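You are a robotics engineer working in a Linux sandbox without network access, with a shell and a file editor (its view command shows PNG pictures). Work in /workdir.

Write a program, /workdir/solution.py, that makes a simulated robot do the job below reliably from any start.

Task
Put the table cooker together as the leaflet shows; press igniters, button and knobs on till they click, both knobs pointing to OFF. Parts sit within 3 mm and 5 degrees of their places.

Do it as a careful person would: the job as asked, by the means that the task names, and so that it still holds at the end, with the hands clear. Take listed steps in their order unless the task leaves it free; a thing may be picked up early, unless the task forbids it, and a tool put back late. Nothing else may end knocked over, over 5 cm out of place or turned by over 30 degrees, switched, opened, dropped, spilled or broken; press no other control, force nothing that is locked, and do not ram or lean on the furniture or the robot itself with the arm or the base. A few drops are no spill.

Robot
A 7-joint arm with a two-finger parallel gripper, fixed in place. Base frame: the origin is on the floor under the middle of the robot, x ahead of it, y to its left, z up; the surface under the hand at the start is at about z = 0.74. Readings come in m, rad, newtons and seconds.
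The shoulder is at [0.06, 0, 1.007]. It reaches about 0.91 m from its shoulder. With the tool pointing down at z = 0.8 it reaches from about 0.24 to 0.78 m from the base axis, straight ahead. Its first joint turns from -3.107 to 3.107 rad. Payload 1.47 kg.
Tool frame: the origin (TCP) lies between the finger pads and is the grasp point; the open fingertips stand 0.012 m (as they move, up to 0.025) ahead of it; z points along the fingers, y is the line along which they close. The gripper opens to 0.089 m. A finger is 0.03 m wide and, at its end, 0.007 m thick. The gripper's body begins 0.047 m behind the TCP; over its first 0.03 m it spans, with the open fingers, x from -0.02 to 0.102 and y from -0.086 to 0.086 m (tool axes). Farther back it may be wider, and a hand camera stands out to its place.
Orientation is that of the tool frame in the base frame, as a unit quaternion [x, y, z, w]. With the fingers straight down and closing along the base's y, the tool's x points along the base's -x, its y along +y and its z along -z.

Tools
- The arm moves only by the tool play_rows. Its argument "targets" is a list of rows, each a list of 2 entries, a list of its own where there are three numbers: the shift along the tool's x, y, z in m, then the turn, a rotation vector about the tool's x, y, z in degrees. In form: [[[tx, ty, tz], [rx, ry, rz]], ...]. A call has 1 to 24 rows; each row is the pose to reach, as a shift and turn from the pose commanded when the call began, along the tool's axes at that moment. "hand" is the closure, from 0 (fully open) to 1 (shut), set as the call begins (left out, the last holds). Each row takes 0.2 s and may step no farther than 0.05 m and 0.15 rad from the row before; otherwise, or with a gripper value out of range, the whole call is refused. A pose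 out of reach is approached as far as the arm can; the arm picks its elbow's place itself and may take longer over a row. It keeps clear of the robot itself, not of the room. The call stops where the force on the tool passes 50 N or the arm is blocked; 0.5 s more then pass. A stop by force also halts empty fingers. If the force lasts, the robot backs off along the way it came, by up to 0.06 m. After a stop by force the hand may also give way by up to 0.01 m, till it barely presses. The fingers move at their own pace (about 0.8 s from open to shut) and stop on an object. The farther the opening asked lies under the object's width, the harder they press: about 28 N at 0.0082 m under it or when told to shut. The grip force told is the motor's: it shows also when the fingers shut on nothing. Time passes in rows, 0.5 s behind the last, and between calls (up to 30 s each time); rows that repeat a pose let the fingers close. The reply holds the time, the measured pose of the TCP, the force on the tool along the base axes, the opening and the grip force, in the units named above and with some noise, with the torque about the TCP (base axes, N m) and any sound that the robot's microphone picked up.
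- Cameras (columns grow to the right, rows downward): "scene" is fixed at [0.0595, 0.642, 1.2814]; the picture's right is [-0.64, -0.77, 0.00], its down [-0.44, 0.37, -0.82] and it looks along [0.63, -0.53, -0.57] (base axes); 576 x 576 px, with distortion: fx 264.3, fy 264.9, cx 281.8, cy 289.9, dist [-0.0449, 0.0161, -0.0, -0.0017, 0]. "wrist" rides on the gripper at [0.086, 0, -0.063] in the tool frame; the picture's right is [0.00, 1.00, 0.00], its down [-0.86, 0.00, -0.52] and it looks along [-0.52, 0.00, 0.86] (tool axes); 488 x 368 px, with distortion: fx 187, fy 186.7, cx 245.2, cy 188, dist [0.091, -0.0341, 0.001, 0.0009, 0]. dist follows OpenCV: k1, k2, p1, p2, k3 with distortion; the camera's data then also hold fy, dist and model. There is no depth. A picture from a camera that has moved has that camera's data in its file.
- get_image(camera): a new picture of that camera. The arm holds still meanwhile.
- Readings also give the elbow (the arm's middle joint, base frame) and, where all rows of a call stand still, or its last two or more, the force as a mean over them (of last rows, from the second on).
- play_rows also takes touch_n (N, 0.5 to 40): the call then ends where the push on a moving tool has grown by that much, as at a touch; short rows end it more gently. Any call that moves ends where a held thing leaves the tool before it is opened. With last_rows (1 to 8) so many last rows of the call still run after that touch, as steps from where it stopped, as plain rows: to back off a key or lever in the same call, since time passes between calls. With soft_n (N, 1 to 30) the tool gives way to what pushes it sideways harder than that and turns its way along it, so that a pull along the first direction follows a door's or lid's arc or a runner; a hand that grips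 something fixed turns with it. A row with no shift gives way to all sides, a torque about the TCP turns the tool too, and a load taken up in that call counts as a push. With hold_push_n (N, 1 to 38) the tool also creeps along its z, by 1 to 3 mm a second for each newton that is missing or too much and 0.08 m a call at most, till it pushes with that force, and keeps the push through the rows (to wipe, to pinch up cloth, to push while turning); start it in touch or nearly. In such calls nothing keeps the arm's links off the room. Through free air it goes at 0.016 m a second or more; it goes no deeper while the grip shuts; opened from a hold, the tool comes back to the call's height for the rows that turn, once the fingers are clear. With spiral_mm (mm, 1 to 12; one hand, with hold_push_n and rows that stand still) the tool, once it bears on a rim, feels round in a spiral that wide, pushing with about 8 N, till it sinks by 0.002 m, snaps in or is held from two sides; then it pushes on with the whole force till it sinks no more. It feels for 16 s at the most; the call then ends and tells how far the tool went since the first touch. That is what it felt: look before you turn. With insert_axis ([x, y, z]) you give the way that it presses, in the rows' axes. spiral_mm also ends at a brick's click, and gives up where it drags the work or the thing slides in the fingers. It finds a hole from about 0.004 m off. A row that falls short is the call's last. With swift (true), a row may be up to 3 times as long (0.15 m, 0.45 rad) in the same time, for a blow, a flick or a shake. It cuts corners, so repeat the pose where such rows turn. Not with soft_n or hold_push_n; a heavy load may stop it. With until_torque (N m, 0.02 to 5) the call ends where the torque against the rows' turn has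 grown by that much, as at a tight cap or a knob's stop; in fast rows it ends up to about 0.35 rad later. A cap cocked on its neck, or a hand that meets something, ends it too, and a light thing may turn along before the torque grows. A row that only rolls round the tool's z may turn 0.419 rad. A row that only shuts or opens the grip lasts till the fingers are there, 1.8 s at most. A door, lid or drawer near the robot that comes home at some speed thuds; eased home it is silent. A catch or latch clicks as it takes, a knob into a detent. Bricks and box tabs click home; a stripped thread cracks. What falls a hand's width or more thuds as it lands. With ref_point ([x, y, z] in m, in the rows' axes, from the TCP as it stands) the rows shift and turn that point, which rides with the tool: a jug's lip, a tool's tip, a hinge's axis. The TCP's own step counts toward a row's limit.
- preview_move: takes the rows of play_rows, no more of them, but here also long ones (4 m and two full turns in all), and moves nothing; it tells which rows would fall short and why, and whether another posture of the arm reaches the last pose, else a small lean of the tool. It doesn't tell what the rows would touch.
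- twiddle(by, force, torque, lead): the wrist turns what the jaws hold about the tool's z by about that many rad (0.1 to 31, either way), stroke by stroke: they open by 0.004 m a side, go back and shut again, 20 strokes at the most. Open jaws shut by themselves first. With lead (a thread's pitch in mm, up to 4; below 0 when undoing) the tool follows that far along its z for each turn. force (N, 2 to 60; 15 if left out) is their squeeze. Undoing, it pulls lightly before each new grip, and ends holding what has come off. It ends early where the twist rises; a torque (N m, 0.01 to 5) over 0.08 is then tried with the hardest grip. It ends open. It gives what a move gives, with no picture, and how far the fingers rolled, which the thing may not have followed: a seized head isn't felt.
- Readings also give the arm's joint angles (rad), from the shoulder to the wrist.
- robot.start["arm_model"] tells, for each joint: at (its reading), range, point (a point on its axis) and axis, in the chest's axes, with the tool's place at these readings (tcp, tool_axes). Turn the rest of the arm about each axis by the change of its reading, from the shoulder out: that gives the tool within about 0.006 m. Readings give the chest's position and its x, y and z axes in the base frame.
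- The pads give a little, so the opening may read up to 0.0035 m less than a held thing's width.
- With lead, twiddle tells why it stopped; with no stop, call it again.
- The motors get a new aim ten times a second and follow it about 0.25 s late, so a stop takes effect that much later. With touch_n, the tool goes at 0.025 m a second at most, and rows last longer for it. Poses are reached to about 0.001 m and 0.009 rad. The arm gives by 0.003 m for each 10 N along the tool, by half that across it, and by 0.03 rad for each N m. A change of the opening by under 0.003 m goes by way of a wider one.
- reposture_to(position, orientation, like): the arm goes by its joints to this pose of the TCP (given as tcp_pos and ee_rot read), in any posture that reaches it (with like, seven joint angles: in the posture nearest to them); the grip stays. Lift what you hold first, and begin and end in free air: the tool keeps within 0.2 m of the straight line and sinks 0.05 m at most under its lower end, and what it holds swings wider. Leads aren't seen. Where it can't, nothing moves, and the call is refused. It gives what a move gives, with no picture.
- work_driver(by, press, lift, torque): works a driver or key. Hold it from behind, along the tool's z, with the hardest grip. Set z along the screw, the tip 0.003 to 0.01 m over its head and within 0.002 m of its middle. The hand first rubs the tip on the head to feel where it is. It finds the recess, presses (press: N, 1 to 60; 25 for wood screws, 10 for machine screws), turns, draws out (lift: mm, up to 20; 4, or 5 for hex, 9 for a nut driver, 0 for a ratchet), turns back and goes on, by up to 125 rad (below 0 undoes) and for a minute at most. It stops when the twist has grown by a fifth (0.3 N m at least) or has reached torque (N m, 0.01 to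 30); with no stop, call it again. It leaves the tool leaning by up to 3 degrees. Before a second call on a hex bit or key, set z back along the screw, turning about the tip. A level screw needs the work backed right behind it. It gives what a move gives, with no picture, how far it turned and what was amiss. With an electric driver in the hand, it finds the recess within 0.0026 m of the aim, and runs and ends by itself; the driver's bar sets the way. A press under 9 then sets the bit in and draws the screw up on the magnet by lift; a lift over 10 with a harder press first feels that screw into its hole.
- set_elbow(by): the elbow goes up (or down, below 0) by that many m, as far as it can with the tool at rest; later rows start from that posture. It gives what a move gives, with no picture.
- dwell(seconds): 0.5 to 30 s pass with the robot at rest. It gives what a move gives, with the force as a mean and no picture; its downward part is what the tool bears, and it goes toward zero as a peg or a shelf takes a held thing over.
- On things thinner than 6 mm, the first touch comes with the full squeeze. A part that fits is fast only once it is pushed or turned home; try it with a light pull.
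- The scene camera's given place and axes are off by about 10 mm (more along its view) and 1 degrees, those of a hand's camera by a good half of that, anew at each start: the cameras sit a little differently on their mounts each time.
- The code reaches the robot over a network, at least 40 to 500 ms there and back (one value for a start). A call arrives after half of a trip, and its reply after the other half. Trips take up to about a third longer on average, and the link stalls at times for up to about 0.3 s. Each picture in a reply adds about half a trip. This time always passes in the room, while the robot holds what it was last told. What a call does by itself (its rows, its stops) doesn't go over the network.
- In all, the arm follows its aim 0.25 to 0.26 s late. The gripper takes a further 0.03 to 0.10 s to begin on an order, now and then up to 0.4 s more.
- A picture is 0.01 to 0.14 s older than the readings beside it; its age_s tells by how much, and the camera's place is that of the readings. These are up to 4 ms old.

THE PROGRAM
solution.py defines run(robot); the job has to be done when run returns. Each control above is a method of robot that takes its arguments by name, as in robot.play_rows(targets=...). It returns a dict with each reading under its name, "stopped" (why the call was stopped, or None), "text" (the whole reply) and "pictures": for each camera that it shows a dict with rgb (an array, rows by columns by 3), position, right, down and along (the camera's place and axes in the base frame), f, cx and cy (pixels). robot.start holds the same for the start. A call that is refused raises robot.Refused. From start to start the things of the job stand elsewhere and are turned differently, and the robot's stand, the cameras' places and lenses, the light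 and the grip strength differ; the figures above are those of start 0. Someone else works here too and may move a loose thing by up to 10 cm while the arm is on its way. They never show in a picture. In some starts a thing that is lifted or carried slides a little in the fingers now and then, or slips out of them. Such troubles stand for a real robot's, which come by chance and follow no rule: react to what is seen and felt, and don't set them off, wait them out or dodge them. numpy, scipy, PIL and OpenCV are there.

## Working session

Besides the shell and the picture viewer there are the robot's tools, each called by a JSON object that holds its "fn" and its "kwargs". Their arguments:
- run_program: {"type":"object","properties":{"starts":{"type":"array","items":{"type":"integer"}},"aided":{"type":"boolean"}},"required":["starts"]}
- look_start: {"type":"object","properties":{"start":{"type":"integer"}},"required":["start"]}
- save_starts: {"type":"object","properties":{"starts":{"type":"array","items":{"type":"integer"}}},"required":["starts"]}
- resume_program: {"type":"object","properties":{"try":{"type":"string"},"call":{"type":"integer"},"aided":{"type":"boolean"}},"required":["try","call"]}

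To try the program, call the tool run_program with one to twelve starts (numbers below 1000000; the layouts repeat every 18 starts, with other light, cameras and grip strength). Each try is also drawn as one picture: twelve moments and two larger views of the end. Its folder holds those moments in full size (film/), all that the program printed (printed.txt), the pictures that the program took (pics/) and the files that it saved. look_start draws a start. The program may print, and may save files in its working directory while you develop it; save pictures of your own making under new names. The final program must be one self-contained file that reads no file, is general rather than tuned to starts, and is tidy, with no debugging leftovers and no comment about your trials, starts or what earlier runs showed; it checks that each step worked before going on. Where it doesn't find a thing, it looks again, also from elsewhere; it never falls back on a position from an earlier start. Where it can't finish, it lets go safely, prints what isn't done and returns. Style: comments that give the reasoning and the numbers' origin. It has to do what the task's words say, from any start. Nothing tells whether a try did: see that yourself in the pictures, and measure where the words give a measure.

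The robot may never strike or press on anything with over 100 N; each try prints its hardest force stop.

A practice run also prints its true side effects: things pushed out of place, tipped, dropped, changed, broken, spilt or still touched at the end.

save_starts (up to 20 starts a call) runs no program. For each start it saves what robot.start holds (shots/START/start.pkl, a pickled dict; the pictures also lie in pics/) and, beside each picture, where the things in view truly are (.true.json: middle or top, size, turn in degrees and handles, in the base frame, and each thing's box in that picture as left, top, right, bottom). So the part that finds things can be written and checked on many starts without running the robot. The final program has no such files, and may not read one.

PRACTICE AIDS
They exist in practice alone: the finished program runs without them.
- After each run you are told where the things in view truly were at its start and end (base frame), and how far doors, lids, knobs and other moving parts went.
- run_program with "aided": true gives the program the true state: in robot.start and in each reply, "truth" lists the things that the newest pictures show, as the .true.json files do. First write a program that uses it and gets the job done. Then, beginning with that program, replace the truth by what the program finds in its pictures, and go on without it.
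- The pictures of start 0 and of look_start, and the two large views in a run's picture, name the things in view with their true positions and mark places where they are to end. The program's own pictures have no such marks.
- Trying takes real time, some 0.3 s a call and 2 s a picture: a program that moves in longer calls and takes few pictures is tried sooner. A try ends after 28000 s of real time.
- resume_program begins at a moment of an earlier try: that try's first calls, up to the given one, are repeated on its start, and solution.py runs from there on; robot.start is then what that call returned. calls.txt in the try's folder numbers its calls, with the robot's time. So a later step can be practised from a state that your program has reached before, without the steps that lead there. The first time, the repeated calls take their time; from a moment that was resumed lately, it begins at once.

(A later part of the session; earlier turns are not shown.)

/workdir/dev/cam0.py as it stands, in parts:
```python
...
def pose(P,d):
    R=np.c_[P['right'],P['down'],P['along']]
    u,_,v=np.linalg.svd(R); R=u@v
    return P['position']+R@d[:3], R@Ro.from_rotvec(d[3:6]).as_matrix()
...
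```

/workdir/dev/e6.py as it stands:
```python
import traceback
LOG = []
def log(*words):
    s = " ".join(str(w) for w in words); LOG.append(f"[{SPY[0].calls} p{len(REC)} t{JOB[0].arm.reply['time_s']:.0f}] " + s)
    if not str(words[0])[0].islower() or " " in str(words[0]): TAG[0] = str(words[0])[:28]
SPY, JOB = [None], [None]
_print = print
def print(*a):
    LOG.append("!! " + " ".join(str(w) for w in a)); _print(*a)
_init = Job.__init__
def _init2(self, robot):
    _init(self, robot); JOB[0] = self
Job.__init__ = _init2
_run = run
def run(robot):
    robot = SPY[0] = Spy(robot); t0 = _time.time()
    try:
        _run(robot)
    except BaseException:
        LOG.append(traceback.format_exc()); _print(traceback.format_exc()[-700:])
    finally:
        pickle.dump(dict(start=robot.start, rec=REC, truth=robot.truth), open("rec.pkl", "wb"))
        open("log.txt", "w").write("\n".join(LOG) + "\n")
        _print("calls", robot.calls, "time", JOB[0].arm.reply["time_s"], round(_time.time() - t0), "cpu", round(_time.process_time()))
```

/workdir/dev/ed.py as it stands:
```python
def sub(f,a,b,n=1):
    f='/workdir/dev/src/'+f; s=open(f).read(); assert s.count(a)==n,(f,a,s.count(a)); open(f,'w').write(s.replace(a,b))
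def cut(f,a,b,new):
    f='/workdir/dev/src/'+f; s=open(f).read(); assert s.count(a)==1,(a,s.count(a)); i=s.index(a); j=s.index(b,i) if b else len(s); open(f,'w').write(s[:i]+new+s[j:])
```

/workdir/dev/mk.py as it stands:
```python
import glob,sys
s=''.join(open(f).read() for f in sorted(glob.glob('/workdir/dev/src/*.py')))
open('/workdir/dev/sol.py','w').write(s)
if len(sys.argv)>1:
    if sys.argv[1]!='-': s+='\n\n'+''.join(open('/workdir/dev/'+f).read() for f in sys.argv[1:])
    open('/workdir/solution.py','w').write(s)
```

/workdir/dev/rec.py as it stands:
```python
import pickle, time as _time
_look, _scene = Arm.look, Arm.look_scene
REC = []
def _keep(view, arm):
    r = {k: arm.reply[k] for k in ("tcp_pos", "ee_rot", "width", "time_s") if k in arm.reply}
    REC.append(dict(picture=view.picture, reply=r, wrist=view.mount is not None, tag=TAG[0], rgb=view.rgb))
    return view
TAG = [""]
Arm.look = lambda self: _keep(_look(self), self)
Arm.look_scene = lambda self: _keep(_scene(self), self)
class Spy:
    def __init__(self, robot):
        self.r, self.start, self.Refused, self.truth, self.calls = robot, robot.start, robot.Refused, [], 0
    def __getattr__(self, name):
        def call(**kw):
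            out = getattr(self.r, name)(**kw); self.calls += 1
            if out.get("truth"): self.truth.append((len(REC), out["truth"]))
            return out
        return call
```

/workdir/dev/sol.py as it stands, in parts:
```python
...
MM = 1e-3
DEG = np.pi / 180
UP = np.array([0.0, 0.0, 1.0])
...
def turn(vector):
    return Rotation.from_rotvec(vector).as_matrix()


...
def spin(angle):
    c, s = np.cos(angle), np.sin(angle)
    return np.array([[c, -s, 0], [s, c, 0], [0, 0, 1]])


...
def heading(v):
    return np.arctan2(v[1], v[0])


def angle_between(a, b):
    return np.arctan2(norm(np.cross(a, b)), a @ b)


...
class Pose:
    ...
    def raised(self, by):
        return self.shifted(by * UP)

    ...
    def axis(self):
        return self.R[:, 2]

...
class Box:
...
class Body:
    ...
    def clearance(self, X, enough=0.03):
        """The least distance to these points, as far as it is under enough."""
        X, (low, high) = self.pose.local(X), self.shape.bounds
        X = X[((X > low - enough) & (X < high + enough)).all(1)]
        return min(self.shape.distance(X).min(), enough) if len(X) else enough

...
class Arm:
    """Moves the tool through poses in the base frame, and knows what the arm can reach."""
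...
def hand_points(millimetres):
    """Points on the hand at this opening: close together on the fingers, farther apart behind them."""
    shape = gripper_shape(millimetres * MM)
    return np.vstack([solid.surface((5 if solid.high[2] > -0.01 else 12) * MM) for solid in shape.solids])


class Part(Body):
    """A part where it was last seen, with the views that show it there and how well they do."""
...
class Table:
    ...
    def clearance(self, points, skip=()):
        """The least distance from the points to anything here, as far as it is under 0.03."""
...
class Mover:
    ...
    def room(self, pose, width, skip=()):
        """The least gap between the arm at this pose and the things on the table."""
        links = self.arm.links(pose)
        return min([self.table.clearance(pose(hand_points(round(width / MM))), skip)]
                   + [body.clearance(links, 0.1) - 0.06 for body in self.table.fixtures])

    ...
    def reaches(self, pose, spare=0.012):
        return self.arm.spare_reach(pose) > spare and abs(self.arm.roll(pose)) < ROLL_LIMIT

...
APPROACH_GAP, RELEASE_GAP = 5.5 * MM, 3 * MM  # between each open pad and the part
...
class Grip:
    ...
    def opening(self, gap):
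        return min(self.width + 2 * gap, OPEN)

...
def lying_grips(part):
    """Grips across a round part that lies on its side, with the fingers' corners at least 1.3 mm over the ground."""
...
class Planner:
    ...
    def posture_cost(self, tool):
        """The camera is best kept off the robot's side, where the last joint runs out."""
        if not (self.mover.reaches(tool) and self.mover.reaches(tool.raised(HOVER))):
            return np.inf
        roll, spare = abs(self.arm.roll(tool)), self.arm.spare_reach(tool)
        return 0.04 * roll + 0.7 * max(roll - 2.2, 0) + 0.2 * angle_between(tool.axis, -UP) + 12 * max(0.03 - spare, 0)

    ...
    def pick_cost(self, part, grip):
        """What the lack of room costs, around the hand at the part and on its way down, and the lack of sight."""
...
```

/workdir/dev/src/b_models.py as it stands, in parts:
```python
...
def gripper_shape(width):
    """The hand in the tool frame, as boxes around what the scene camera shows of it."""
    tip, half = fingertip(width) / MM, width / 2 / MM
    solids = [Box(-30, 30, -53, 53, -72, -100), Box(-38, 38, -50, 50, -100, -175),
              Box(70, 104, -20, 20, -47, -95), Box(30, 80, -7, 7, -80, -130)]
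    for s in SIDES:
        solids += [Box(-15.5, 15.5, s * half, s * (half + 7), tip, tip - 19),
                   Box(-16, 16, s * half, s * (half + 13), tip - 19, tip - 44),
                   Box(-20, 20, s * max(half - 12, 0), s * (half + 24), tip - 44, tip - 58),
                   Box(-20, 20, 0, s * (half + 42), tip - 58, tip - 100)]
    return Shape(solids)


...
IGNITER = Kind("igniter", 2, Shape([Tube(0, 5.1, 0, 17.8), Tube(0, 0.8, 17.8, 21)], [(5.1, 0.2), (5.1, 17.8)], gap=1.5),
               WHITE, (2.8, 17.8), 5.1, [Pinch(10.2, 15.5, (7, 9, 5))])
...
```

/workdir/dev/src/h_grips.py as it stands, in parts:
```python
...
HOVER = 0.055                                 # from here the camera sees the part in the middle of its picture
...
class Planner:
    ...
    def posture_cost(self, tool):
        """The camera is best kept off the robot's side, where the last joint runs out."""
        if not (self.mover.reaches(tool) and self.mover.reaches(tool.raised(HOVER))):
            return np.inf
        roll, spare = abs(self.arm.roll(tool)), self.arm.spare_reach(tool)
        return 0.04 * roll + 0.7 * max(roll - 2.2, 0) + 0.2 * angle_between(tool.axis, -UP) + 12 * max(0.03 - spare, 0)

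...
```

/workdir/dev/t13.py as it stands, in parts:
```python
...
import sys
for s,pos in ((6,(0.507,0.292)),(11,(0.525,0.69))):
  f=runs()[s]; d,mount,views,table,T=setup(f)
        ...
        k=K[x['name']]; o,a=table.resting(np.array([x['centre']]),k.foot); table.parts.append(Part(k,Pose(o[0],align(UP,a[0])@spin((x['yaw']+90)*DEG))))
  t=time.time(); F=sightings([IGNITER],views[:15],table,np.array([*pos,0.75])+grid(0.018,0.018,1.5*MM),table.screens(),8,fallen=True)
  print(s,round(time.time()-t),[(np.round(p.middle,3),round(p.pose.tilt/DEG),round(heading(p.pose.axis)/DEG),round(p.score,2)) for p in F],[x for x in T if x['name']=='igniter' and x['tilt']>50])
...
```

View /workdir/view/a.png

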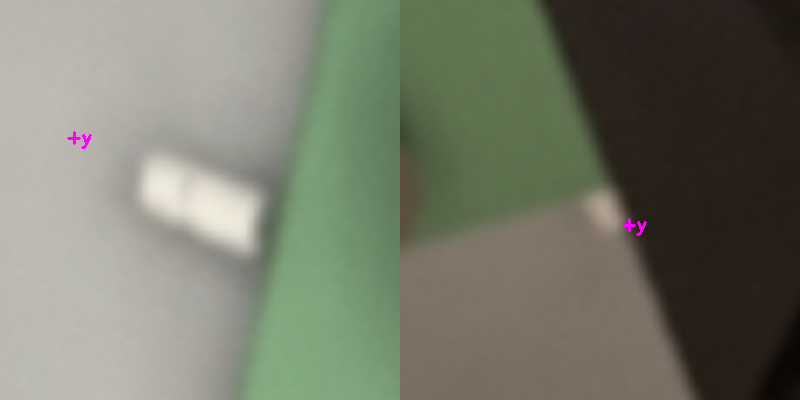

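```bash
cd /workdir/dev; cat > t15.py <<'EOF'
exec(open('t13.py').read().split("  t=time.time(); F=")[0].replace(",(11,(0.525,0.69))",","))
R=spin(90*DEG)@turn([0,np.pi/2,0]); part=Part(IGNITER,Pose(np.array([*pos,table.z+5.1*MM])-R[:,2]*0.0105,R)); table.parts.append(part)
P=job.planner; seen=set()
for g in lying_grips(part):
    tool=part.pose@g.tool; o=g.opening(APPROACH_GAP)
    key=(round(np.arctan2(tool.axis[1],-tool.axis[2])/DEG),round(heading(tool.R[:,1])/DEG)%360)
    if g.spot[2]<0.01 or key in seen or key[1]: continue
    seen.add(key)
    H=tool(hand_points(round(g.width/MM)))
    print(key,np.round(g.part(g.spot)/MM,1),round(P.posture_cost(tool),2),round((H[:,2].min()-table.z)/MM,2),[round(job.mover.room(tool,w,[part])/MM,1) for w in (o,g.width)],round(part.clearance(tool(hand_points(round(o/MM))))/MM,1),round(P.pick_cost(part,g),2))
EOF
python3 t15.py
```

```text
(0, 0) [-0.   0.  21.1] 0.04 1.31 [np.float64(0.1), np.float64(0.1)] 5.4 inf
(-10, 0) [ 8.   0.  22.2] 0.07 1.22 [np.float64(-2.3), np.float64(-2.2)] 5.4 inf
(10, 0) [-8.  -0.  22.2] 0.08 1.22 [np.float64(1.1), np.float64(1.2)] 5.4 inf
(-20, 0) [12.3  0.  21.8] 0.11 1.14 [np.float64(0.6), np.float64(0.7)] 5.4 inf
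(20, 0) [-12.3  -0.   21.8] 0.12 1.14 [np.float64(1.0), np.float64(1.1)] 5.4 inf
(-30, 0) [12.3  0.  22. ] 0.14 1.06 [np.float64(0.9), np.float64(1.1)] 5.4 inf
(30, 0) [-12.3  -0.   22. ] 0.16 1.06 [np.float64(0.9), np.float64(1.1)] 5.4 inf
(-40, 0) [12.3  0.  22.2] 0.17 -0.86 [np.float64(-0.9), np.float64(-0.9)] 5.4 inf
(40, 0) [-12.3  -0.   22.2] 0.2 0.98 [np.float64(0.9), np.float64(1.0)] 5.4 inf
(-48, 0) [12.3  0.  22.2] 0.2 -16.76 [np.float64(-16.8), np.float64(-16.8)] 5.4 inf
(48, 0) [-12.3  -0.   22.2] 0.23 0.93 [np.float64(0.8), np.float64(0.9)] 5.4 inf
(-56, 0) [12.3  0.  22.1] 0.29 -32.3 [np.float64(-32.3), np.float64(-32.3)] 5.4 inf
(56, 0) [-12.3  -0.   22.1] 0.26 0.89 [np.float64(0.8), np.float64(0.9)] 5.4 inf
(-64, 0) [12.3  0.  21.7] inf -47.19 [np.float64(-47.2), np.float64(-47.2)] 5.4 inf
(64, 0) [-12.3  -0.   21.7] 0.29 0.85 [np.float64(-0.6), np.float64(-0.7)] 5.4 inf
```

```bash
cd /workdir/dev; cat > /tmp/p1.py <<'EOF'
from ed import *
sub('b_models.py',"Box(-15.5, 15.5, s * half","Box(-15, 15, s * half")
sub('b_models.py',"Box(-16, 16, s * half","Box(-15.5, 15.5, s * half")
EOF
PYTHONPATH=. python3 /tmp/p1.py; python3 mk.py; export OMP_NUM_THREADS=1 OPENBLAS_NUM_THREADS=1; sed -i 's/^  t=time.time(); F=.*/  t=time.time(); F=[]/; /for x in T if x..name..==.igniter/d' t13.py;  timeout 550 python3 t13.py
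```

```text
90 False lean 10 100 spot 8.5 [-12.3  -0.   21.5] goal [ -80. -159.    0.] 0 0.0015 12
90 True lean 0 0 spot 15.5 [ 0.   0.  17.9] goal [ -6.  85. -14.] 0 0 1
-90 False lean 56 34 spot 11.5 [-12.3  -0.   22.1] goal [ -80. -159.    0.] 0 0 30
-90 True lean 0 0 spot 15.5 [ 0.   0.  17.9] goal [ -6.  85. -14.] 0 0 2
90 False lean 48 48 spot 8.5 [-12.3  -0.   22.2] goal [-170.  200.  -55.] 90 0 7
90 False lean 10 100 spot 11.5 [-8.   0.  22.2] goal [ -80. -159.    0.] 0 0.0015 27
90 True lean 0 0 spot 15.5 [ 0.   0.  17.9] goal [ -6.  85. -14.] 0 0 2
-90 False lean 64 26 spot 8.5 [-12.3  -0.   21.7] goal [-80. 159.   0.] 0 0.0015 7
-90 True lean 0 0 spot 15.5 [ 0.   0.  17.9] goal [ -6.  85. -14.] 0 0 1
```

```bash
cd /workdir/dev; cat > /tmp/p1.py <<'EOF'
from ed import *
sub('h_grips.py','''        if not (self.mover.reaches(tool) and self.mover.reaches(tool.raised(HOVER))):
            return np.inf
''','''        lean = angle_between(tool.axis, -UP)
        if lean > 66 * DEG or not (self.mover.reaches(tool) and self.mover.reaches(tool.raised(HOVER))):
            return np.inf
''')
sub('h_grips.py',"0.2 * angle_between(tool.axis, -UP) + 12","0.2 * lean + 12")
EOF
PYTHONPATH=. python3 /tmp/p1.py; python3 mk.py; export OMP_NUM_THREADS=1 OPENBLAS_NUM_THREADS=1; timeout 550 python3 t13.py
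cat >> rec.py <<'EOF'
_play = Arm.play
def _play2(self, poses, **options):
    try:
        return _play(self, poses, **options)
    finally:
        r = self.reply
        if r.get("heard") and "snap" not in str(r["heard"]): log("heard", r["heard"])
        if r.get("would fall short") or "short by" in r["text"]: log("short:", r["text"][max(r["text"].find("short by") - 90, 0):][:130].replace("\n", " "))
        if r["stopped"] and not options.get("touch_n") and not options.get("spiral_mm"): log("stop:", r["stopped"])
Arm.play = _play2
EOF
python3 mk.py rec.py e6.py
```

```text
90 False lean 56 34 spot 11.5 [-12.3  -0.   22.1] goal [ -80. -159.    0.] 0 0 15
90 True lean 0 0 spot 15.5 [ 0.   0.  17.9] goal [ -6.  85. -14.] 0 0 2
-90 False lean 56 34 spot 11.5 [-12.3  -0.   22.1] goal [ -80. -159.    0.] 0 0 12
-90 True lean 0 0 spot 15.5 [ 0.   0.  17.9] goal [ -6.  85. -14.] 0 0 1
90 False lean 48 48 spot 8.5 [-12.3  -0.   22.2] goal [-170.  200.  -55.] 90 0 2
90 False lean 0 0 spot 8.5 [ 0.  -0.  21.1] goal [-170.  260.  -55.] 90 0 6
90 False lean 64 26 spot 8.5 [-12.3   0.   21.7] goal [-80. 159.   0.] 0 0.0015 10
-90 False lean 64 26 spot 8.5 [-12.3  -0.   21.7] goal [-80. 159.   0.] 0 0.0015 7
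-90 True lean 0 0 spot 15.5 [ 0.   0.  17.9] goal [ -6.  85. -14.] 0 0 1
```

{"fn": "run_program", "kwargs": {"starts": [1,5,6,8,9,11,12,13,14,15,16,17], "aided": true}}

```text
start 1: the program ran to its end; ended at 786 s after 485 calls; force stops 0; side effects: none; picture: runs/012_start1/film.png
truly, at the start (base frame, m): table cooker middle [0.455, 0.034, 0.774], turned -90.0 degrees; drip ring middle [0.54, 0.399, 0.754], turned -90.0 degrees; large burner body middle [0.505, 0.282, 0.761], turned 83.0 degrees; large flame crown middle [0.671, 0.39, 0.746], turned -124.0 degrees; large flame cap middle [0.417, 0.264, 0.754], turned -90.0 degrees; pan support middle [0.338, 0.464, 0.765], turned -22.0 degrees; drip ring middle [0.622, -0.334, 0.754], turned -125.0 degrees; small burner body middle [0.689, -0.217, 0.753], turned 68.0 degrees; small flame crown middle [0.466, -0.209, 0.754], turned 35.0 degrees; small flame cap middle [0.497, -0.387, 0.754], turned -56.0 degrees; pan support middle [0.328, -0.405, 0.765], turned -82.0 degrees; igniter middle [0.257, 0.171, 0.75], turned -17.0 degrees; gas knob middle [0.264, 0.218, 0.757], turned -130.0 degrees; gas knob middle [0.282, -0.091, 0.751], turned -115.0 degrees; spark button middle [0.298, 0.078, 0.747], turned -173.0 degrees; table cooker leaflet middle [0.745, 0.047, 0.873], turned -86.0 degrees
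truly, at the end (base frame, m): table cooker middle [0.455, 0.034, 0.774], turned -90.0 degrees; drip ring middle [0.47, 0.119, 0.795], turned -119.0 degrees; large burner body middle [0.47, 0.119, 0.799], turned 66.0 degrees; large flame crown middle [0.471, 0.119, 0.814], turned -143.0 degrees; large flame cap middle [0.471, 0.119, 0.82], turned -151.0 degrees; pan support middle [0.471, -0.051, 0.813], turned -90.0 degrees; drip ring middle [0.47, -0.051, 0.795], turned -112.0 degrees; small burner body middle [0.469, -0.051, 0.799], turned 143.0 degrees; small flame crown middle [0.469, -0.051, 0.814], turned 65.0 degrees; small flame cap middle [0.469, -0.051, 0.82], turned -8.0 degrees; pan support middle [0.471, 0.119, 0.813], turned 0.0 degrees; igniter middle [0.441, -0.051, 0.797], turned -68.0 degrees; gas knob middle [0.366, 0.119, 0.811], turned -91.0 degrees; igniter middle [0.441, 0.119, 0.797], turned 58.0 degrees; gas knob middle [0.366, -0.051, 0.811], turned -90.0 degrees; spark button middle [0.366, 0.034, 0.808], turned -172.0 degrees
left igniter: it didn't go into its place
large flame cap: it slipped out of the fingers
left gas knob: there is no clear way for the arm
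left gas knob: there is no clear way for the arm
The cooker is assembled.
calls 485 time 786.1 1585 cpu 125

start 5: the program ran to its end; ended at 589 s after 389 calls; force stops 0; side effects: none; picture: runs/012_start5/film.png
truly, at the start (base frame, m): table cooker middle [0.505, 0.134, 0.774], turned -90.0 degrees; drip ring middle [0.567, 0.607, 0.752], turned 164.0 degrees; large burner body middle [0.609, 0.408, 0.761], turned -60.0 degrees; large flame crown middle [0.353, 0.57, 0.754], turned -2.0 degrees; large flame cap middle [0.623, 0.485, 0.754], turned -178.0 degrees; pan support middle [0.341, 0.422, 0.769], turned -51.0 degrees; drip ring middle [0.68, -0.232, 0.753], turned 75.0 degrees; small burner body middle [0.543, -0.122, 0.761], turned 129.0 degrees; small flame crown middle [0.562, -0.29, 0.754], turned 21.0 degrees; small flame cap middle [0.467, -0.096, 0.754], turned -90.0 degrees; pan support middle [0.444, -0.314, 0.765], turned 85.0 degrees; igniter middle [0.36, 0.163, 0.75], turned 78.0 degrees; gas knob middle [0.315, 0.214, 0.751], turned 111.0 degrees; igniter middle [0.576, -0.212, 0.758], turned 57.0 degrees; gas knob middle [0.322, 0.08, 0.751], turned -127.0 degrees; spark button middle [0.357, -0.004, 0.747], turned 166.0 degrees
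truly, at the end (base frame, m): table cooker middle [0.505, 0.134, 0.774], turned -90.0 degrees; drip ring middle [0.52, 0.219, 0.795], turned 134.0 degrees; large burner body middle [0.52, 0.219, 0.799], turned -60.0 degrees; large flame crown middle [0.521, 0.22, 0.814], turned -32.0 degrees; large flame cap middle [0.521, 0.22, 0.82], turned 167.0 degrees; pan support middle [0.519, 0.22, 0.813], turned -90.0 degrees; drip ring middle [0.52, 0.05, 0.795], turned 106.0 degrees; small burner body middle [0.52, 0.049, 0.799], turned 151.0 degrees; small flame crown middle [0.521, 0.049, 0.814], turned 51.0 degrees; small flame cap middle [0.521, 0.05, 0.82], turned -75.0 degrees; pan support middle [0.521, 0.049, 0.813], turned 90.0 degrees; igniter middle [0.491, 0.219, 0.797], turned 77.0 degrees; gas knob middle [0.416, 0.219, 0.811], turned -90.0 degrees; igniter middle [0.491, 0.049, 0.798], turned 100.0 degrees; gas knob middle [0.322, 0.08, 0.751], turned -127.0 degrees; spark button middle [0.357, -0.004, 0.747], turned 166.0 degrees
right igniter: the small burner body was no longer where it had been seen
Stopping: row 1 steps farther than a row can; nothing moved
Not done: right gas knob, spark button.
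calls 388 time 588.7 1344 cpu 110

start 6: the program ran to its end; ended at 241 s after 50 calls; force stops 0; side effects: none; picture: runs/012_start6/film.png
truly, at the start (base frame, m): table cooker middle [0.455, -0.166, 0.774], turned -90.0 degrees; drip ring middle [0.54, 0.199, 0.754], turned -90.0 degrees; large burner body middle [0.579, 0.038, 0.761], turned -87.0 degrees; large flame crown middle [0.72, 0.194, 0.746], turned -51.0 degrees; large flame cap middle [0.263, 0.069, 0.752], turned -162.0 degrees; pan support middle [0.354, 0.24, 0.769], turned 10.0 degrees; drip ring middle [0.531, -0.571, 0.754], turned 113.0 degrees; small burner body middle [0.751, -0.406, 0.753], turned -150.0 degrees; small flame crown middle [0.286, -0.27, 0.746], turned -98.0 degrees; small flame cap middle [0.272, -0.191, 0.746], turned 53.0 degrees; pan support middle [0.36, -0.531, 0.769], turned -78.0 degrees; igniter middle [0.507, 0.292, 0.745], turned -175.0 degrees; gas knob middle [0.405, 0.098, 0.759], turned -45.0 degrees; gas knob middle [0.469, -0.375, 0.759], turned 151.0 degrees; spark button middle [0.409, -0.407, 0.755], turned 109.0 degrees; green prep board middle [0.445, 0.149, 0.747], turned -90.0 degrees
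truly, at the end (base frame, m): table cooker middle [0.455, -0.166, 0.774], turned -90.0 degrees; drip ring middle [0.54, 0.199, 0.754], turned -90.0 degrees; large burner body middle [0.579, 0.038, 0.761], turned -87.0 degrees; large flame crown middle [0.72, 0.194, 0.746], turned -51.0 degrees; large flame cap middle [0.263, 0.069, 0.752], turned -162.0 degrees; pan support middle [0.354, 0.24, 0.769], turned 10.0 degrees; drip ring middle [0.531, -0.571, 0.754], turned 113.0 degrees; small burner body middle [0.751, -0.406, 0.753], turned -150.0 degrees; small flame crown middle [0.286, -0.27, 0.746], turned -98.0 degrees; small flame cap middle [0.272, -0.191, 0.746], turned 53.0 degrees; pan support middle [0.36, -0.531, 0.769], turned -78.0 degrees; igniter middle [0.507, 0.292, 0.745], turned -175.0 degrees; gas knob middle [0.405, 0.098, 0.759], turned -45.0 degrees; gas knob middle [0.469, -0.375, 0.759], turned 151.0 degrees; spark button middle [0.409, -0.407, 0.755], turned 109.0 degrees; green prep board middle [0.445, 0.149, 0.747], turned -90.0 degrees
left igniter: the arm was stopped on its way (stopped in row 14: the arm was blocked)
left igniter: the arm was stopped on its way (stopped in row 2: the arm was blocked (hand on something outside))
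left igniter: the arm was stopped on its way (stopped in row 2: the arm was blocked)
left igniter: the arm was stopped on its way (stopped in row 2: the arm was blocked (hand on something outside))
left igniter: the arm was stopped on its way (stopped in row 2: the arm was blocked)
left igniter: the arm was stopped on its way (stopped in row 3: the arm was blocked)
left igniter: the arm was stopped on its way (stopped in row 2: the arm was blocked (hand on something outside))
left igniter: the arm was stopped on its way (stopped in row 2: the arm was blocked (hand on something outside))
Stopping: 8 attempts at the left igniter have failed
Not done: left igniter, right igniter, left drip ring, right drip ring, large burner body, small burner body, large flame crown, small flame crown, large flame cap, small flame cap, left pan support, right pan support, left gas knob, right gas knob, spark button.
calls 50 time 240.6 694 cpu 183

start 8: the program ran to its end; ended at 695 s after 356 calls; force stops 0; side effects: none; picture: runs/012_start8/film.png
truly, at the start (base frame, m): table cooker middle [0.455, 0.134, 0.774], turned -90.0 degrees; drip ring middle [0.54, 0.499, 0.754], turned -90.0 degrees; large burner body middle [0.701, 0.423, 0.753], turned -53.0 degrees; large flame crown middle [0.503, 0.364, 0.754], turned -90.0 degrees; large flame cap middle [0.584, 0.349, 0.754], turned 88.0 degrees; pan support middle [0.336, 0.587, 0.765], turned -9.0 degrees; drip ring middle [0.588, -0.238, 0.754], turned -144.0 degrees; small burner body middle [0.534, -0.083, 0.761], turned 33.0 degrees; small flame crown middle [0.29, 0.097, 0.746], turned -152.0 degrees; small flame cap middle [0.257, -0.204, 0.747], turned -159.0 degrees; pan support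 middle [0.397, -0.319, 0.765], turned 95.0 degrees; gas knob middle [0.297, 0.239, 0.751], turned 114.0 degrees; igniter middle [0.261, -0.139, 0.75], turned -160.0 degrees; gas knob middle [0.355, -0.107, 0.759], turned 145.0 degrees; spark button middle [0.601, -0.109, 0.755], turned 113.0 degrees; yellow prep board middle [0.445, -0.181, 0.747], turned -90.0 degrees
truly, at the end (base frame, m): table cooker middle [0.455, 0.134, 0.774], turned -90.0 degrees; drip ring middle [0.469, 0.219, 0.795], turned -120.0 degrees; large flame cap middle [0.469, 0.219, 0.82], turned 88.0 degrees; pan support middle [0.469, 0.22, 0.813], turned -90.0 degrees; drip ring middle [0.47, 0.049, 0.795], turned -115.0 degrees; small burner body middle [0.47, 0.049, 0.799], turned 48.0 degrees; small flame crown middle [0.47, 0.049, 0.814], turned -166.0 degrees; small flame cap middle [0.469, 0.049, 0.82], turned 22.0 degrees; pan support middle [0.47, 0.05, 0.813], turned 180.0 degrees; gas knob middle [0.366, 0.219, 0.811], turned -89.0 degrees; igniter middle [0.441, 0.049, 0.797], turned -159.0 degrees; gas knob middle [0.355, -0.107, 0.759], turned 145.0 degrees; spark button middle [0.601, -0.109, 0.755], turned 113.0 degrees; yellow prep board middle [0.445, -0.181, 0.747], turned -90.0 degrees
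small flame cap: it slipped out of the fingers
small flame cap: it slipped out of the fingers
Stopping: row 1 steps farther than a row can; nothing moved
Not done: right gas knob, spark button.
calls 355 time 694.8 1364 cpu 112

start 9: the program ran to its end; ended at 844 s after 450 calls; force stops 0; side effects: none; picture: runs/012_start9/film.png
truly, at the start (base frame, m): table cooker middle [0.505, 0.134, 0.774], turned -90.0 degrees; drip ring middle [0.599, 0.586, 0.753], turned -76.0 degrees; large burner body middle [0.546, 0.418, 0.761], turned 153.0 degrees; large flame crown middle [0.374, 0.4, 0.754], turned 9.0 degrees; large flame cap middle [0.452, 0.391, 0.754], turned 179.0 degrees; pan support middle [0.434, 0.54, 0.769], turned -10.0 degrees; drip ring middle [0.582, -0.247, 0.754], turned -87.0 degrees; small burner body middle [0.619, -0.133, 0.761], turned 110.0 degrees; small flame crown middle [0.71, -0.146, 0.746], turned -74.0 degrees; small flame cap middle [0.484, -0.181, 0.754], turned 174.0 degrees; pan support middle [0.354, -0.303, 0.765], turned -162.0 degrees; gas knob middle [0.333, 0.225, 0.751], turned -39.0 degrees; igniter middle [0.348, -0.189, 0.758], turned -97.0 degrees; gas knob middle [0.554, -0.118, 0.759], turned 59.0 degrees; spark button middle [0.623, -0.316, 0.755], turned -76.0 degrees; yellow prep board middle [0.485, -0.202, 0.747], turned -87.0 degrees
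truly, at the end (base frame, m): table cooker middle [0.504, 0.134, 0.774], turned -90.0 degrees; drip ring middle [0.521, 0.219, 0.795], turned -122.0 degrees; large flame crown middle [0.521, 0.219, 0.814], turned -7.0 degrees; large flame cap middle [0.521, 0.219, 0.82], turned 163.0 degrees; pan support middle [0.52, 0.22, 0.813], turned -90.0 degrees; drip ring middle [0.52, 0.049, 0.795], turned -54.0 degrees; small burner body middle [0.52, 0.049, 0.799], turned 107.0 degrees; small flame crown middle [0.52, 0.049, 0.814], turned 16.0 degrees; small flame cap middle [0.52, 0.049, 0.82], turned -157.0 degrees; pan support middle [0.52, 0.05, 0.813], turned -90.0 degrees; igniter middle [0.491, 0.219, 0.797], turned 59.0 degrees; gas knob middle [0.416, 0.219, 0.811], turned -90.0 degrees; igniter middle [0.491, 0.049, 0.797], turned -67.0 degrees; gas knob middle [0.415, 0.049, 0.811], turned -90.0 degrees; spark button middle [0.415, 0.134, 0.808], turned -33.0 degrees; green prep board middle [0.495, 0.449, 0.747], turned -90.0 degrees
small burner body: it slipped out of the fingers
small flame crown: it slipped out of the fingers
No loose small flame crown is known; looking over the table again.
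small flame crown: it slipped out of the fingers
The cooker is assembled.
calls 450 time 844.1 1643 cpu 193

start 11: the program ran to its end; ended at 206 s after 95 calls; force stops 0; side effects: none; picture: runs/012_start11/film.png
truly, at the start (base frame, m): table cooker middle [0.505, 0.234, 0.774], turned -90.0 degrees; drip ring middle [0.626, 0.605, 0.754], turned 124.0 degrees; large burner body middle [0.648, 0.482, 0.761], turned -106.0 degrees; large flame crown middle [0.553, 0.464, 0.754], turned -90.0 degrees; large flame cap middle [0.467, 0.464, 0.754], turned -90.0 degrees; pan support middle [0.401, 0.7, 0.765], turned 162.0 degrees; drip ring middle [0.675, -0.166, 0.754], turned -26.0 degrees; small burner body middle [0.598, -0.041, 0.761], turned 13.0 degrees; small flame crown middle [0.329, 0.196, 0.746], turned -167.0 degrees; small flame cap middle [0.54, -0.034, 0.754], turned 97.0 degrees; pan support middle [0.441, -0.15, 0.769], turned 177.0 degrees; igniter middle [0.525, 0.69, 0.745], turned -5.0 degrees; gas knob middle [0.322, 0.357, 0.751], turned -78.0 degrees; igniter middle [0.637, -0.068, 0.758], turned -95.0 degrees; gas knob middle [0.333, -0.188, 0.759], turned -120.0 degrees; spark button middle [0.343, 0.275, 0.747], turned 118.0 degrees
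truly, at the end (base frame, m): table cooker middle [0.505, 0.234, 0.774], turned -90.0 degrees; drip ring middle [0.626, 0.605, 0.754], turned 124.0 degrees; large burner body middle [0.648, 0.482, 0.761], turned -106.0 degrees; large flame crown middle [0.553, 0.464, 0.754], turned -90.0 degrees; large flame cap middle [0.467, 0.464, 0.754], turned -90.0 degrees; pan support middle [0.401, 0.7, 0.765], turned 162.0 degrees; drip ring middle [0.675, -0.166, 0.754], turned -26.0 degrees; small burner body middle [0.598, -0.041, 0.761], turned 13.0 degrees; small flame crown middle [0.329, 0.196, 0.746], turned -167.0 degrees; small flame cap middle [0.54, -0.034, 0.754], turned 97.0 degrees; pan support middle [0.441, -0.15, 0.769], turned 177.0 degrees; igniter middle [0.54, -0.11, 0.753], turned 113.0 degrees; gas knob middle [0.322, 0.357, 0.751], turned -78.0 degrees; igniter middle [0.491, 0.319, 0.797], turned -99.0 degrees; gas knob middle [0.333, -0.188, 0.759], turned -120.0 degrees; spark button middle [0.343, 0.275, 0.747], turned 118.0 degrees
Stopping: row 1 steps farther than a row can; nothing moved
Not done: right igniter, left drip ring, right drip ring, large burner body, small burner body, large flame crown, small flame crown, large flame cap, small flame cap, left pan support, right pan support, left gas knob, right gas knob, spark button.
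calls 94 time 205.8 560 cpu 69

start 12: the program ran to its end; ended at 667 s after 397 calls; force stops 1, the hardest at 55 N; side effects: none; picture: runs/012_start12/film.png
truly, at the start (base frame, m): table cooker middle [0.505, 0.134, 0.774], turned -90.0 degrees; drip ring middle [0.621, 0.585, 0.754], turned 154.0 degrees; large burner body middle [0.729, 0.442, 0.753], turned -178.0 degrees; large flame crown middle [0.502, 0.543, 0.754], turned -87.0 degrees; large flame cap middle [0.467, 0.364, 0.754], turned -90.0 degrees; pan support middle [0.379, 0.496, 0.769], turned 14.0 degrees; drip ring middle [0.574, -0.318, 0.753], turned 167.0 degrees; small burner body middle [0.607, -0.07, 0.761], turned -90.0 degrees; small flame crown middle [0.317, -0.183, 0.753], turned 111.0 degrees; small flame cap middle [0.404, -0.179, 0.754], turned -57.0 degrees; pan support middle [0.4, -0.316, 0.765], turned -23.0 degrees; igniter middle [0.605, 0.43, 0.758], turned -3.0 degrees; gas knob middle [0.344, 0.366, 0.759], turned -108.0 degrees; igniter middle [0.315, 0.098, 0.75], turned 118.0 degrees; gas knob middle [0.761, -0.134, 0.751], turned -42.0 degrees; spark button middle [0.347, 0.204, 0.747], turned -120.0 degrees
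truly, at the end (base frame, m): table cooker middle [0.503, 0.134, 0.774], turned -91.0 degrees; drip ring middle [0.519, 0.219, 0.795], turned 123.0 degrees; large burner body middle [0.519, 0.22, 0.799], turned -179.0 degrees; large flame crown middle [0.519, 0.219, 0.814], turned -104.0 degrees; large flame cap middle [0.519, 0.22, 0.82], turned -106.0 degrees; pan support middle [0.519, 0.22, 0.813], turned 0.0 degrees; drip ring middle [0.518, 0.049, 0.795], turned -149.0 degrees; small burner body middle [0.517, 0.049, 0.799], turned -45.0 degrees; small flame crown middle [0.518, 0.049, 0.814], turned 111.0 degrees; small flame cap middle [0.518, 0.05, 0.82], turned -27.0 degrees; pan support middle [0.517, 0.05, 0.813], turned 0.0 degrees; igniter middle [0.488, 0.049, 0.797], turned -50.0 degrees; gas knob middle [0.415, 0.22, 0.811], turned -91.0 degrees; igniter middle [0.49, 0.219, 0.797], turned 102.0 degrees; gas knob middle [0.413, 0.05, 0.811], turned -90.0 degrees; spark button middle [0.414, 0.135, 0.808], turned -95.0 degrees
The cooker is assembled.
calls 397 time 667.4 1461 cpu 95

start 13: the program ran to its end; ended at 545 s after 305 calls; force stops 0; side effects: none; picture: runs/012_start13/film.png
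truly, at the start (base frame, m): table cooker middle [0.505, 0.234, 0.774], turned -90.0 degrees; drip ring middle [0.644, 0.639, 0.754], turned -51.0 degrees; large burner body middle [0.659, 0.499, 0.761], turned 154.0 degrees; large flame crown middle [0.553, 0.464, 0.754], turned -90.0 degrees; large flame cap middle [0.467, 0.464, 0.754], turned -90.0 degrees; pan support middle [0.387, 0.632, 0.769], turned 151.0 degrees; drip ring middle [0.661, -0.2, 0.752], turned -131.0 degrees; small burner body middle [0.632, -0.078, 0.761], turned -89.0 degrees; small flame crown middle [0.76, -0.056, 0.746], turned -140.0 degrees; small flame cap middle [0.325, 0.078, 0.746], turned -37.0 degrees; pan support middle [0.427, -0.153, 0.769], turned -94.0 degrees; igniter middle [0.384, 0.488, 0.758], turned -34.0 degrees; gas knob middle [0.307, 0.359, 0.751], turned -179.0 degrees; igniter middle [0.314, -0.19, 0.75], turned 178.0 degrees; gas knob middle [0.348, 0.188, 0.751], turned 66.0 degrees; spark button middle [0.328, 0.238, 0.747], turned -74.0 degrees
truly, at the end (base frame, m): table cooker middle [0.505, 0.234, 0.774], turned -90.0 degrees; drip ring middle [0.52, 0.32, 0.795], turned -47.0 degrees; large burner body middle [0.52, 0.319, 0.799], turned 136.0 degrees; large flame crown middle [0.52, 0.319, 0.814], turned -105.0 degrees; large flame cap middle [0.521, 0.32, 0.82], turned -105.0 degrees; pan support middle [0.52, 0.32, 0.813], turned 90.0 degrees; drip ring middle [0.519, 0.149, 0.795], turned -87.0 degrees; small burner body middle [0.52, 0.15, 0.799], turned -59.0 degrees; small flame crown middle [0.52, 0.149, 0.814], turned -61.0 degrees; small flame cap middle [0.52, 0.149, 0.82], turned 23.0 degrees; pan support middle [0.519, 0.149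, 0.813], turned -90.0 degrees; igniter middle [0.491, 0.319, 0.797], turned -94.0 degrees; gas knob middle [0.416, 0.319, 0.811], turned -90.0 degrees; gas knob middle [0.348, 0.188, 0.751], turned 66.0 degrees; spark button middle [0.328, 0.238, 0.747], turned -74.0 degrees; yellow prep board middle [0.495, -0.081, 0.747], turned -90.0 degrees
small flame crown: there is no clear way for the arm
Stopping: row 1 steps farther than a row can; nothing moved
Not done: right gas knob, spark button.
calls 304 time 545.1 1153 cpu 96

start 14: the program ran to its end; ended at 951 s after 600 calls; force stops 2, the hardest at 50 N; side effects: none; picture: runs/012_start14/film.png
truly, at the start (base frame, m): table cooker middle [0.455, 0.134, 0.774], turned -90.0 degrees; drip ring middle [0.54, 0.499, 0.754], turned -90.0 degrees; large burner body middle [0.683, 0.392, 0.753], turned -27.0 degrees; large flame crown middle [0.663, 0.516, 0.746], turned 71.0 degrees; large flame cap middle [0.49, 0.363, 0.754], turned -25.0 degrees; pan support middle [0.31, 0.582, 0.765], turned -153.0 degrees; drip ring middle [0.62, -0.28, 0.753], turned 95.0 degrees; small burner body middle [0.689, -0.171, 0.753], turned -105.0 degrees; small flame crown middle [0.369, -0.173, 0.754], turned 36.0 degrees; small flame cap middle [0.57, -0.122, 0.754], turned 28.0 degrees; pan support middle [0.392, -0.297, 0.769], turned -83.0 degrees; igniter middle [0.28, 0.11, 0.75], turned 112.0 degrees; gas knob middle [0.571, 0.39, 0.759], turned 64.0 degrees; igniter middle [0.258, -0.193, 0.75], turned 143.0 degrees; gas knob middle [0.275, -0.041, 0.756], turned -12.0 degrees; spark button middle [0.325, -0.089, 0.755], turned 14.0 degrees
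truly, at the end (base frame, m): table cooker middle [0.459, 0.131, 0.774], turned -91.0 degrees; drip ring middle [0.473, 0.237, 0.811], turned -117.0 degrees; large burner body middle [0.476, 0.216, 0.799], turned -6.0 degrees; large flame crown middle [0.305, 0.394, 0.754], turned -16.0 degrees; large flame cap middle [0.49, 0.363, 0.754], turned -25.0 degrees; pan support middle [0.31, 0.582, 0.765], turned -153.0 degrees; drip ring middle [0.472, 0.046, 0.795], turned 125.0 degrees; small burner body middle [0.472, 0.046, 0.799], turned -91.0 degrees; small flame crown middle [0.369, -0.173, 0.754], turned 36.0 degrees; small flame cap middle [0.57, -0.122, 0.754], turned 28.0 degrees; pan support middle [0.392, -0.297, 0.769], turned -83.0 degrees; igniter middle [0.447, 0.217, 0.797], turned 78.0 degrees; gas knob middle [0.571, 0.39, 0.759], turned 64.0 degrees; igniter middle [0.444, 0.047, 0.797], turned 157.0 degrees; gas knob middle [0.275, -0.041, 0.756], turned -12.0 degrees; spark button middle [0.325, -0.089, 0.755], turned 14.0 degrees
large flame crown: it doesn't sit in its place
No loose large flame crown is known; looking over the table again.
No loose large flame crown is known; looking over the table again.
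large flame crown: it didn't go into its place
large flame crown: it didn't go into its place
large flame crown: it didn't go into its place
large flame crown: it didn't go into its place
large flame crown: it didn't go into its place
large flame crown: it didn't go into its place
large flame crown: it didn't go into its place
Stopping: 8 attempts at the large flame crown have failed
Not done: large flame crown, small flame crown, large flame cap, small flame cap, left pan support, right pan support, left gas knob, right gas knob, spark button.
calls 600 time 950.6 2048 cpu 269

start 15: the program ran to its end; ended at 595 s after 384 calls; force stops 0; side effects: none; picture: runs/012_start15/film.png
truly, at the start (base frame, m): table cooker middle [0.455, 0.034, 0.774], turned -90.0 degrees; drip ring middle [0.58, 0.467, 0.754], turned 168.0 degrees; large burner body middle [0.504, 0.259, 0.761], turned 146.0 degrees; large flame crown middle [0.72, 0.311, 0.746], turned -104.0 degrees; large flame cap middle [0.417, 0.264, 0.754], turned -90.0 degrees; pan support middle [0.335, 0.407, 0.769], turned -169.0 degrees; drip ring middle [0.558, -0.422, 0.753], turned 129.0 degrees; small burner body middle [0.593, -0.228, 0.761], turned -14.0 degrees; small flame crown middle [0.712, -0.287, 0.746], turned -50.0 degrees; small flame cap middle [0.421, -0.214, 0.754], turned -91.0 degrees; pan support middle [0.388, -0.352, 0.769], turned 4.0 degrees; igniter middle [0.245, 0.294, 0.75], turned -70.0 degrees; gas knob middle [0.257, 0.081, 0.751], turned 15.0 degrees; igniter middle [0.31, -0.029, 0.75], turned -173.0 degrees; gas knob middle [0.322, -0.181, 0.759], turned -42.0 degrees; spark button middle [0.285, 0.023, 0.747], turned 72.0 degrees
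truly, at the end (base frame, m): table cooker middle [0.455, 0.034, 0.774], turned -90.0 degrees; drip ring middle [0.47, 0.119, 0.795], turned 153.0 degrees; large burner body middle [0.469, 0.119, 0.799], turned 131.0 degrees; large flame crown middle [0.469, 0.118, 0.814], turned -127.0 degrees; large flame cap middle [0.469, 0.117, 0.82], turned -124.0 degrees; pan support middle [0.468, 0.119, 0.813], turned 90.0 degrees; drip ring middle [0.469, -0.051, 0.795], turned 159.0 degrees; small burner body middle [0.47, -0.051, 0.799], turned 15.0 degrees; small flame crown middle [0.47, -0.051, 0.814], turned 85.0 degrees; small flame cap middle [0.47, -0.051, 0.82], turned -61.0 degrees; pan support middle [0.469, -0.05, 0.813], turned 90.0 degrees; igniter middle [0.441, -0.051, 0.797], turned -160.0 degrees; gas knob middle [0.366, 0.119, 0.811], turned -90.0 degrees; igniter middle [0.441, 0.119, 0.797], turned -169.0 degrees; gas knob middle [0.366, -0.051, 0.811], turned -90.0 degrees; spark button middle [0.366, 0.034, 0.808], turned 71.0 degrees
The cooker is assembled.
calls 384 time 595.2 1379 cpu 97

start 16: the program ran to its end; ended at 632 s after 360 calls; force stops 0; side effects: none; picture: runs/012_start16/film.png
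truly, at the start (base frame, m): table cooker middle [0.333, 0.452, 0.774], turned -45.0 degrees; drip ring middle [0.109, 0.808, 0.754], turned -33.0 degrees; large burner body middle [0.26, 0.74, 0.761], turned -121.0 degrees; large flame crown middle [0.199, 0.692, 0.754], turned 98.0 degrees; large flame cap middle [0.144, 0.588, 0.754], turned -45.0 degrees; pan support middle [-0.02, 0.672, 0.769], turned 52.0 degrees; drip ring middle [0.676, 0.283, 0.754], turned 146.0 degrees; small burner body middle [0.586, 0.38, 0.761], turned -45.0 degrees; small flame crown middle [0.499, 0.311, 0.754], turned -156.0 degrees; small flame cap middle [0.704, 0.41, 0.746], turned -57.0 degrees; pan support middle [0.564, 0.122, 0.769], turned 15.0 degrees; gas knob middle [0.211, 0.327, 0.751], turned -72.0 degrees; gas knob middle [0.293, 0.268, 0.751], turned 18.0 degrees; spark button middle [0.483, 0.003, 0.747], turned 127.0 degrees; table cooker leaflet middle [0.527, 0.646, 0.873], turned -45.0 degrees; yellow prep board middle [0.549, 0.222, 0.747], turned -45.0 degrees
truly, at the end (base frame, m): table cooker middle [0.333, 0.452, 0.774], turned -45.0 degrees; drip ring middle [0.284, 0.522, 0.795], turned -50.0 degrees; large burner body middle [0.283, 0.523, 0.799], turned -135.0 degrees; large flame crown middle [0.283, 0.523, 0.814], turned 82.0 degrees; large flame cap middle [0.284, 0.523, 0.82], turned -75.0 degrees; pan support middle [0.283, 0.522, 0.813], turned 45.0 degrees; drip ring middle [0.403, 0.403, 0.795], turned -168.0 degrees; small burner body middle [0.404, 0.403, 0.799], turned -30.0 degrees; small flame crown middle [0.403, 0.403, 0.814], turned -96.0 degrees; small flame cap middle [0.403, 0.402, 0.82], turned -41.0 degrees; pan support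 middle [0.404, 0.403, 0.813], turned 45.0 degrees; igniter middle [0.383, 0.382, 0.797], turned 154.0 degrees; gas knob middle [0.21, 0.449, 0.811], turned -45.0 degrees; igniter middle [0.263, 0.502, 0.797], turned -26.0 degrees; gas knob middle [0.33, 0.329, 0.811], turned -46.0 degrees; spark button middle [0.27, 0.389, 0.808], turned 158.0 degrees
right drip ring: the fingers closed to 0 mm instead of 26 mm
The cooker is assembled.
calls 360 time 631.4 1355 cpu 113

start 17: the program ran to its end; ended at 754 s after 393 calls; force stops 0; side effects: none; picture: runs/012_start17/film.png
truly, at the start (base frame, m): table cooker middle [0.275, -0.368, 0.774], turned -135.0 degrees; drip ring middle [0.593, -0.171, 0.754], turned -135.0 degrees; large burner body middle [0.528, -0.296, 0.761], turned -135.0 degrees; large flame crown middle [0.692, -0.309, 0.746], turned 81.0 degrees; large flame cap middle [0.302, -0.066, 0.751], turned 120.0 degrees; pan support middle [0.459, 0.039, 0.765], turned 164.0 degrees; drip ring middle [0.102, -0.724, 0.754], turned 151.0 degrees; small burner body middle [0.078, -0.595, 0.761], turned -112.0 degrees; small flame crown middle [0.173, -0.588, 0.754], turned 12.0 degrees; small flame cap middle [-0.001, -0.365, 0.747], turned -41.0 degrees; pan support middle [-0.075, -0.584, 0.769], turned 148.0 degrees; igniter middle [0.179, -0.231, 0.75], turned 62.0 degrees; gas knob middle [0.506, -0.241, 0.759], turned 58.0 degrees; igniter middle [0.16, -0.201, 0.75], turned -22.0 degrees; gas knob middle [0.069, -0.344, 0.751], turned -24.0 degrees; spark button middle [0.144, -0.255, 0.747], turned 21.0 degrees
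truly, at the end (base frame, m): table cooker middle [0.275, -0.368, 0.774], turned -135.0 degrees; drip ring middle [0.346, -0.319, 0.795], turned -165.0 degrees; large burner body middle [0.345, -0.318, 0.799], turned -148.0 degrees; large flame crown middle [0.345, -0.317, 0.814], turned 58.0 degrees; large flame cap middle [0.345, -0.317, 0.82], turned 121.0 degrees; pan support middle [0.346, -0.32, 0.813], turned 135.0 degrees; drip ring middle [0.227, -0.439, 0.795], turned -151.0 degrees; small flame crown middle [0.226, -0.44, 0.814], turned 29.0 degrees; small flame cap middle [0.226, -0.44, 0.82], turned -41.0 degrees; pan support middle [0.225, -0.44, 0.813], turned -135.0 degrees; igniter middle [0.325, -0.298, 0.797], turned 71.0 degrees; gas knob middle [0.152, -0.365, 0.811], turned -135.0 degrees; igniter middle [0.205, -0.419, 0.797], turned -8.0 degrees; gas knob middle [0.272, -0.245, 0.811], turned -135.0 degrees; spark button middle [0.212, -0.305, 0.808], turned 20.0 degrees; green prep board middle [0.491, -0.139, 0.747], turned -135.0 degrees
The cooker is assembled.
calls 393 time 753.4 1520 cpu 100
```

```bash
cd /workdir/dev; ls; wc -l src/*; ls ../runs | tail -30
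```

```text
cam0.py
crop.py
d10_6.npy
d10_9.npy
data.py
e1.py
e2.py
e2lib.py
e3.py
e4.py
e5.py
e6.py
e7.py
ed.py
fit1.py
fit2.py
held.py
lib0.py
mk.py
ov.py
rec.py
sheet.py
short.py
sol.py
src
t1.py
t10.py
t11.py
t12.py
t13.py
t14.py
t15.py
t2.py
t3.py
t4.py
t5.py
t6.pkl
t6.py
t7.py
t8.py
t9.py
v1.py
v2.py
v3.py
  279 src/a_geom.py
  186 src/b_models.py
  263 src/c_camera.py
  142 src/d_arm.py
  174 src/e_table.py
  113 src/f_cooker.py
  155 src/g_parts.py
  209 src/h_grips.py
  414 src/i_job.py
 1935 total
007_start4
007_start5
007_start6
007_start7
007_start8
007_start9
008_start11
009_start0
009_start10
010_start0
010_start1
010_start10
010_start2
010_start3
010_start4
010_start5
010_start7
011_start2
012_start1
012_start11
012_start12
012_start13
012_start14
012_start15
012_start16
012_start17
012_start5
012_start6
012_start8
012_start9
```

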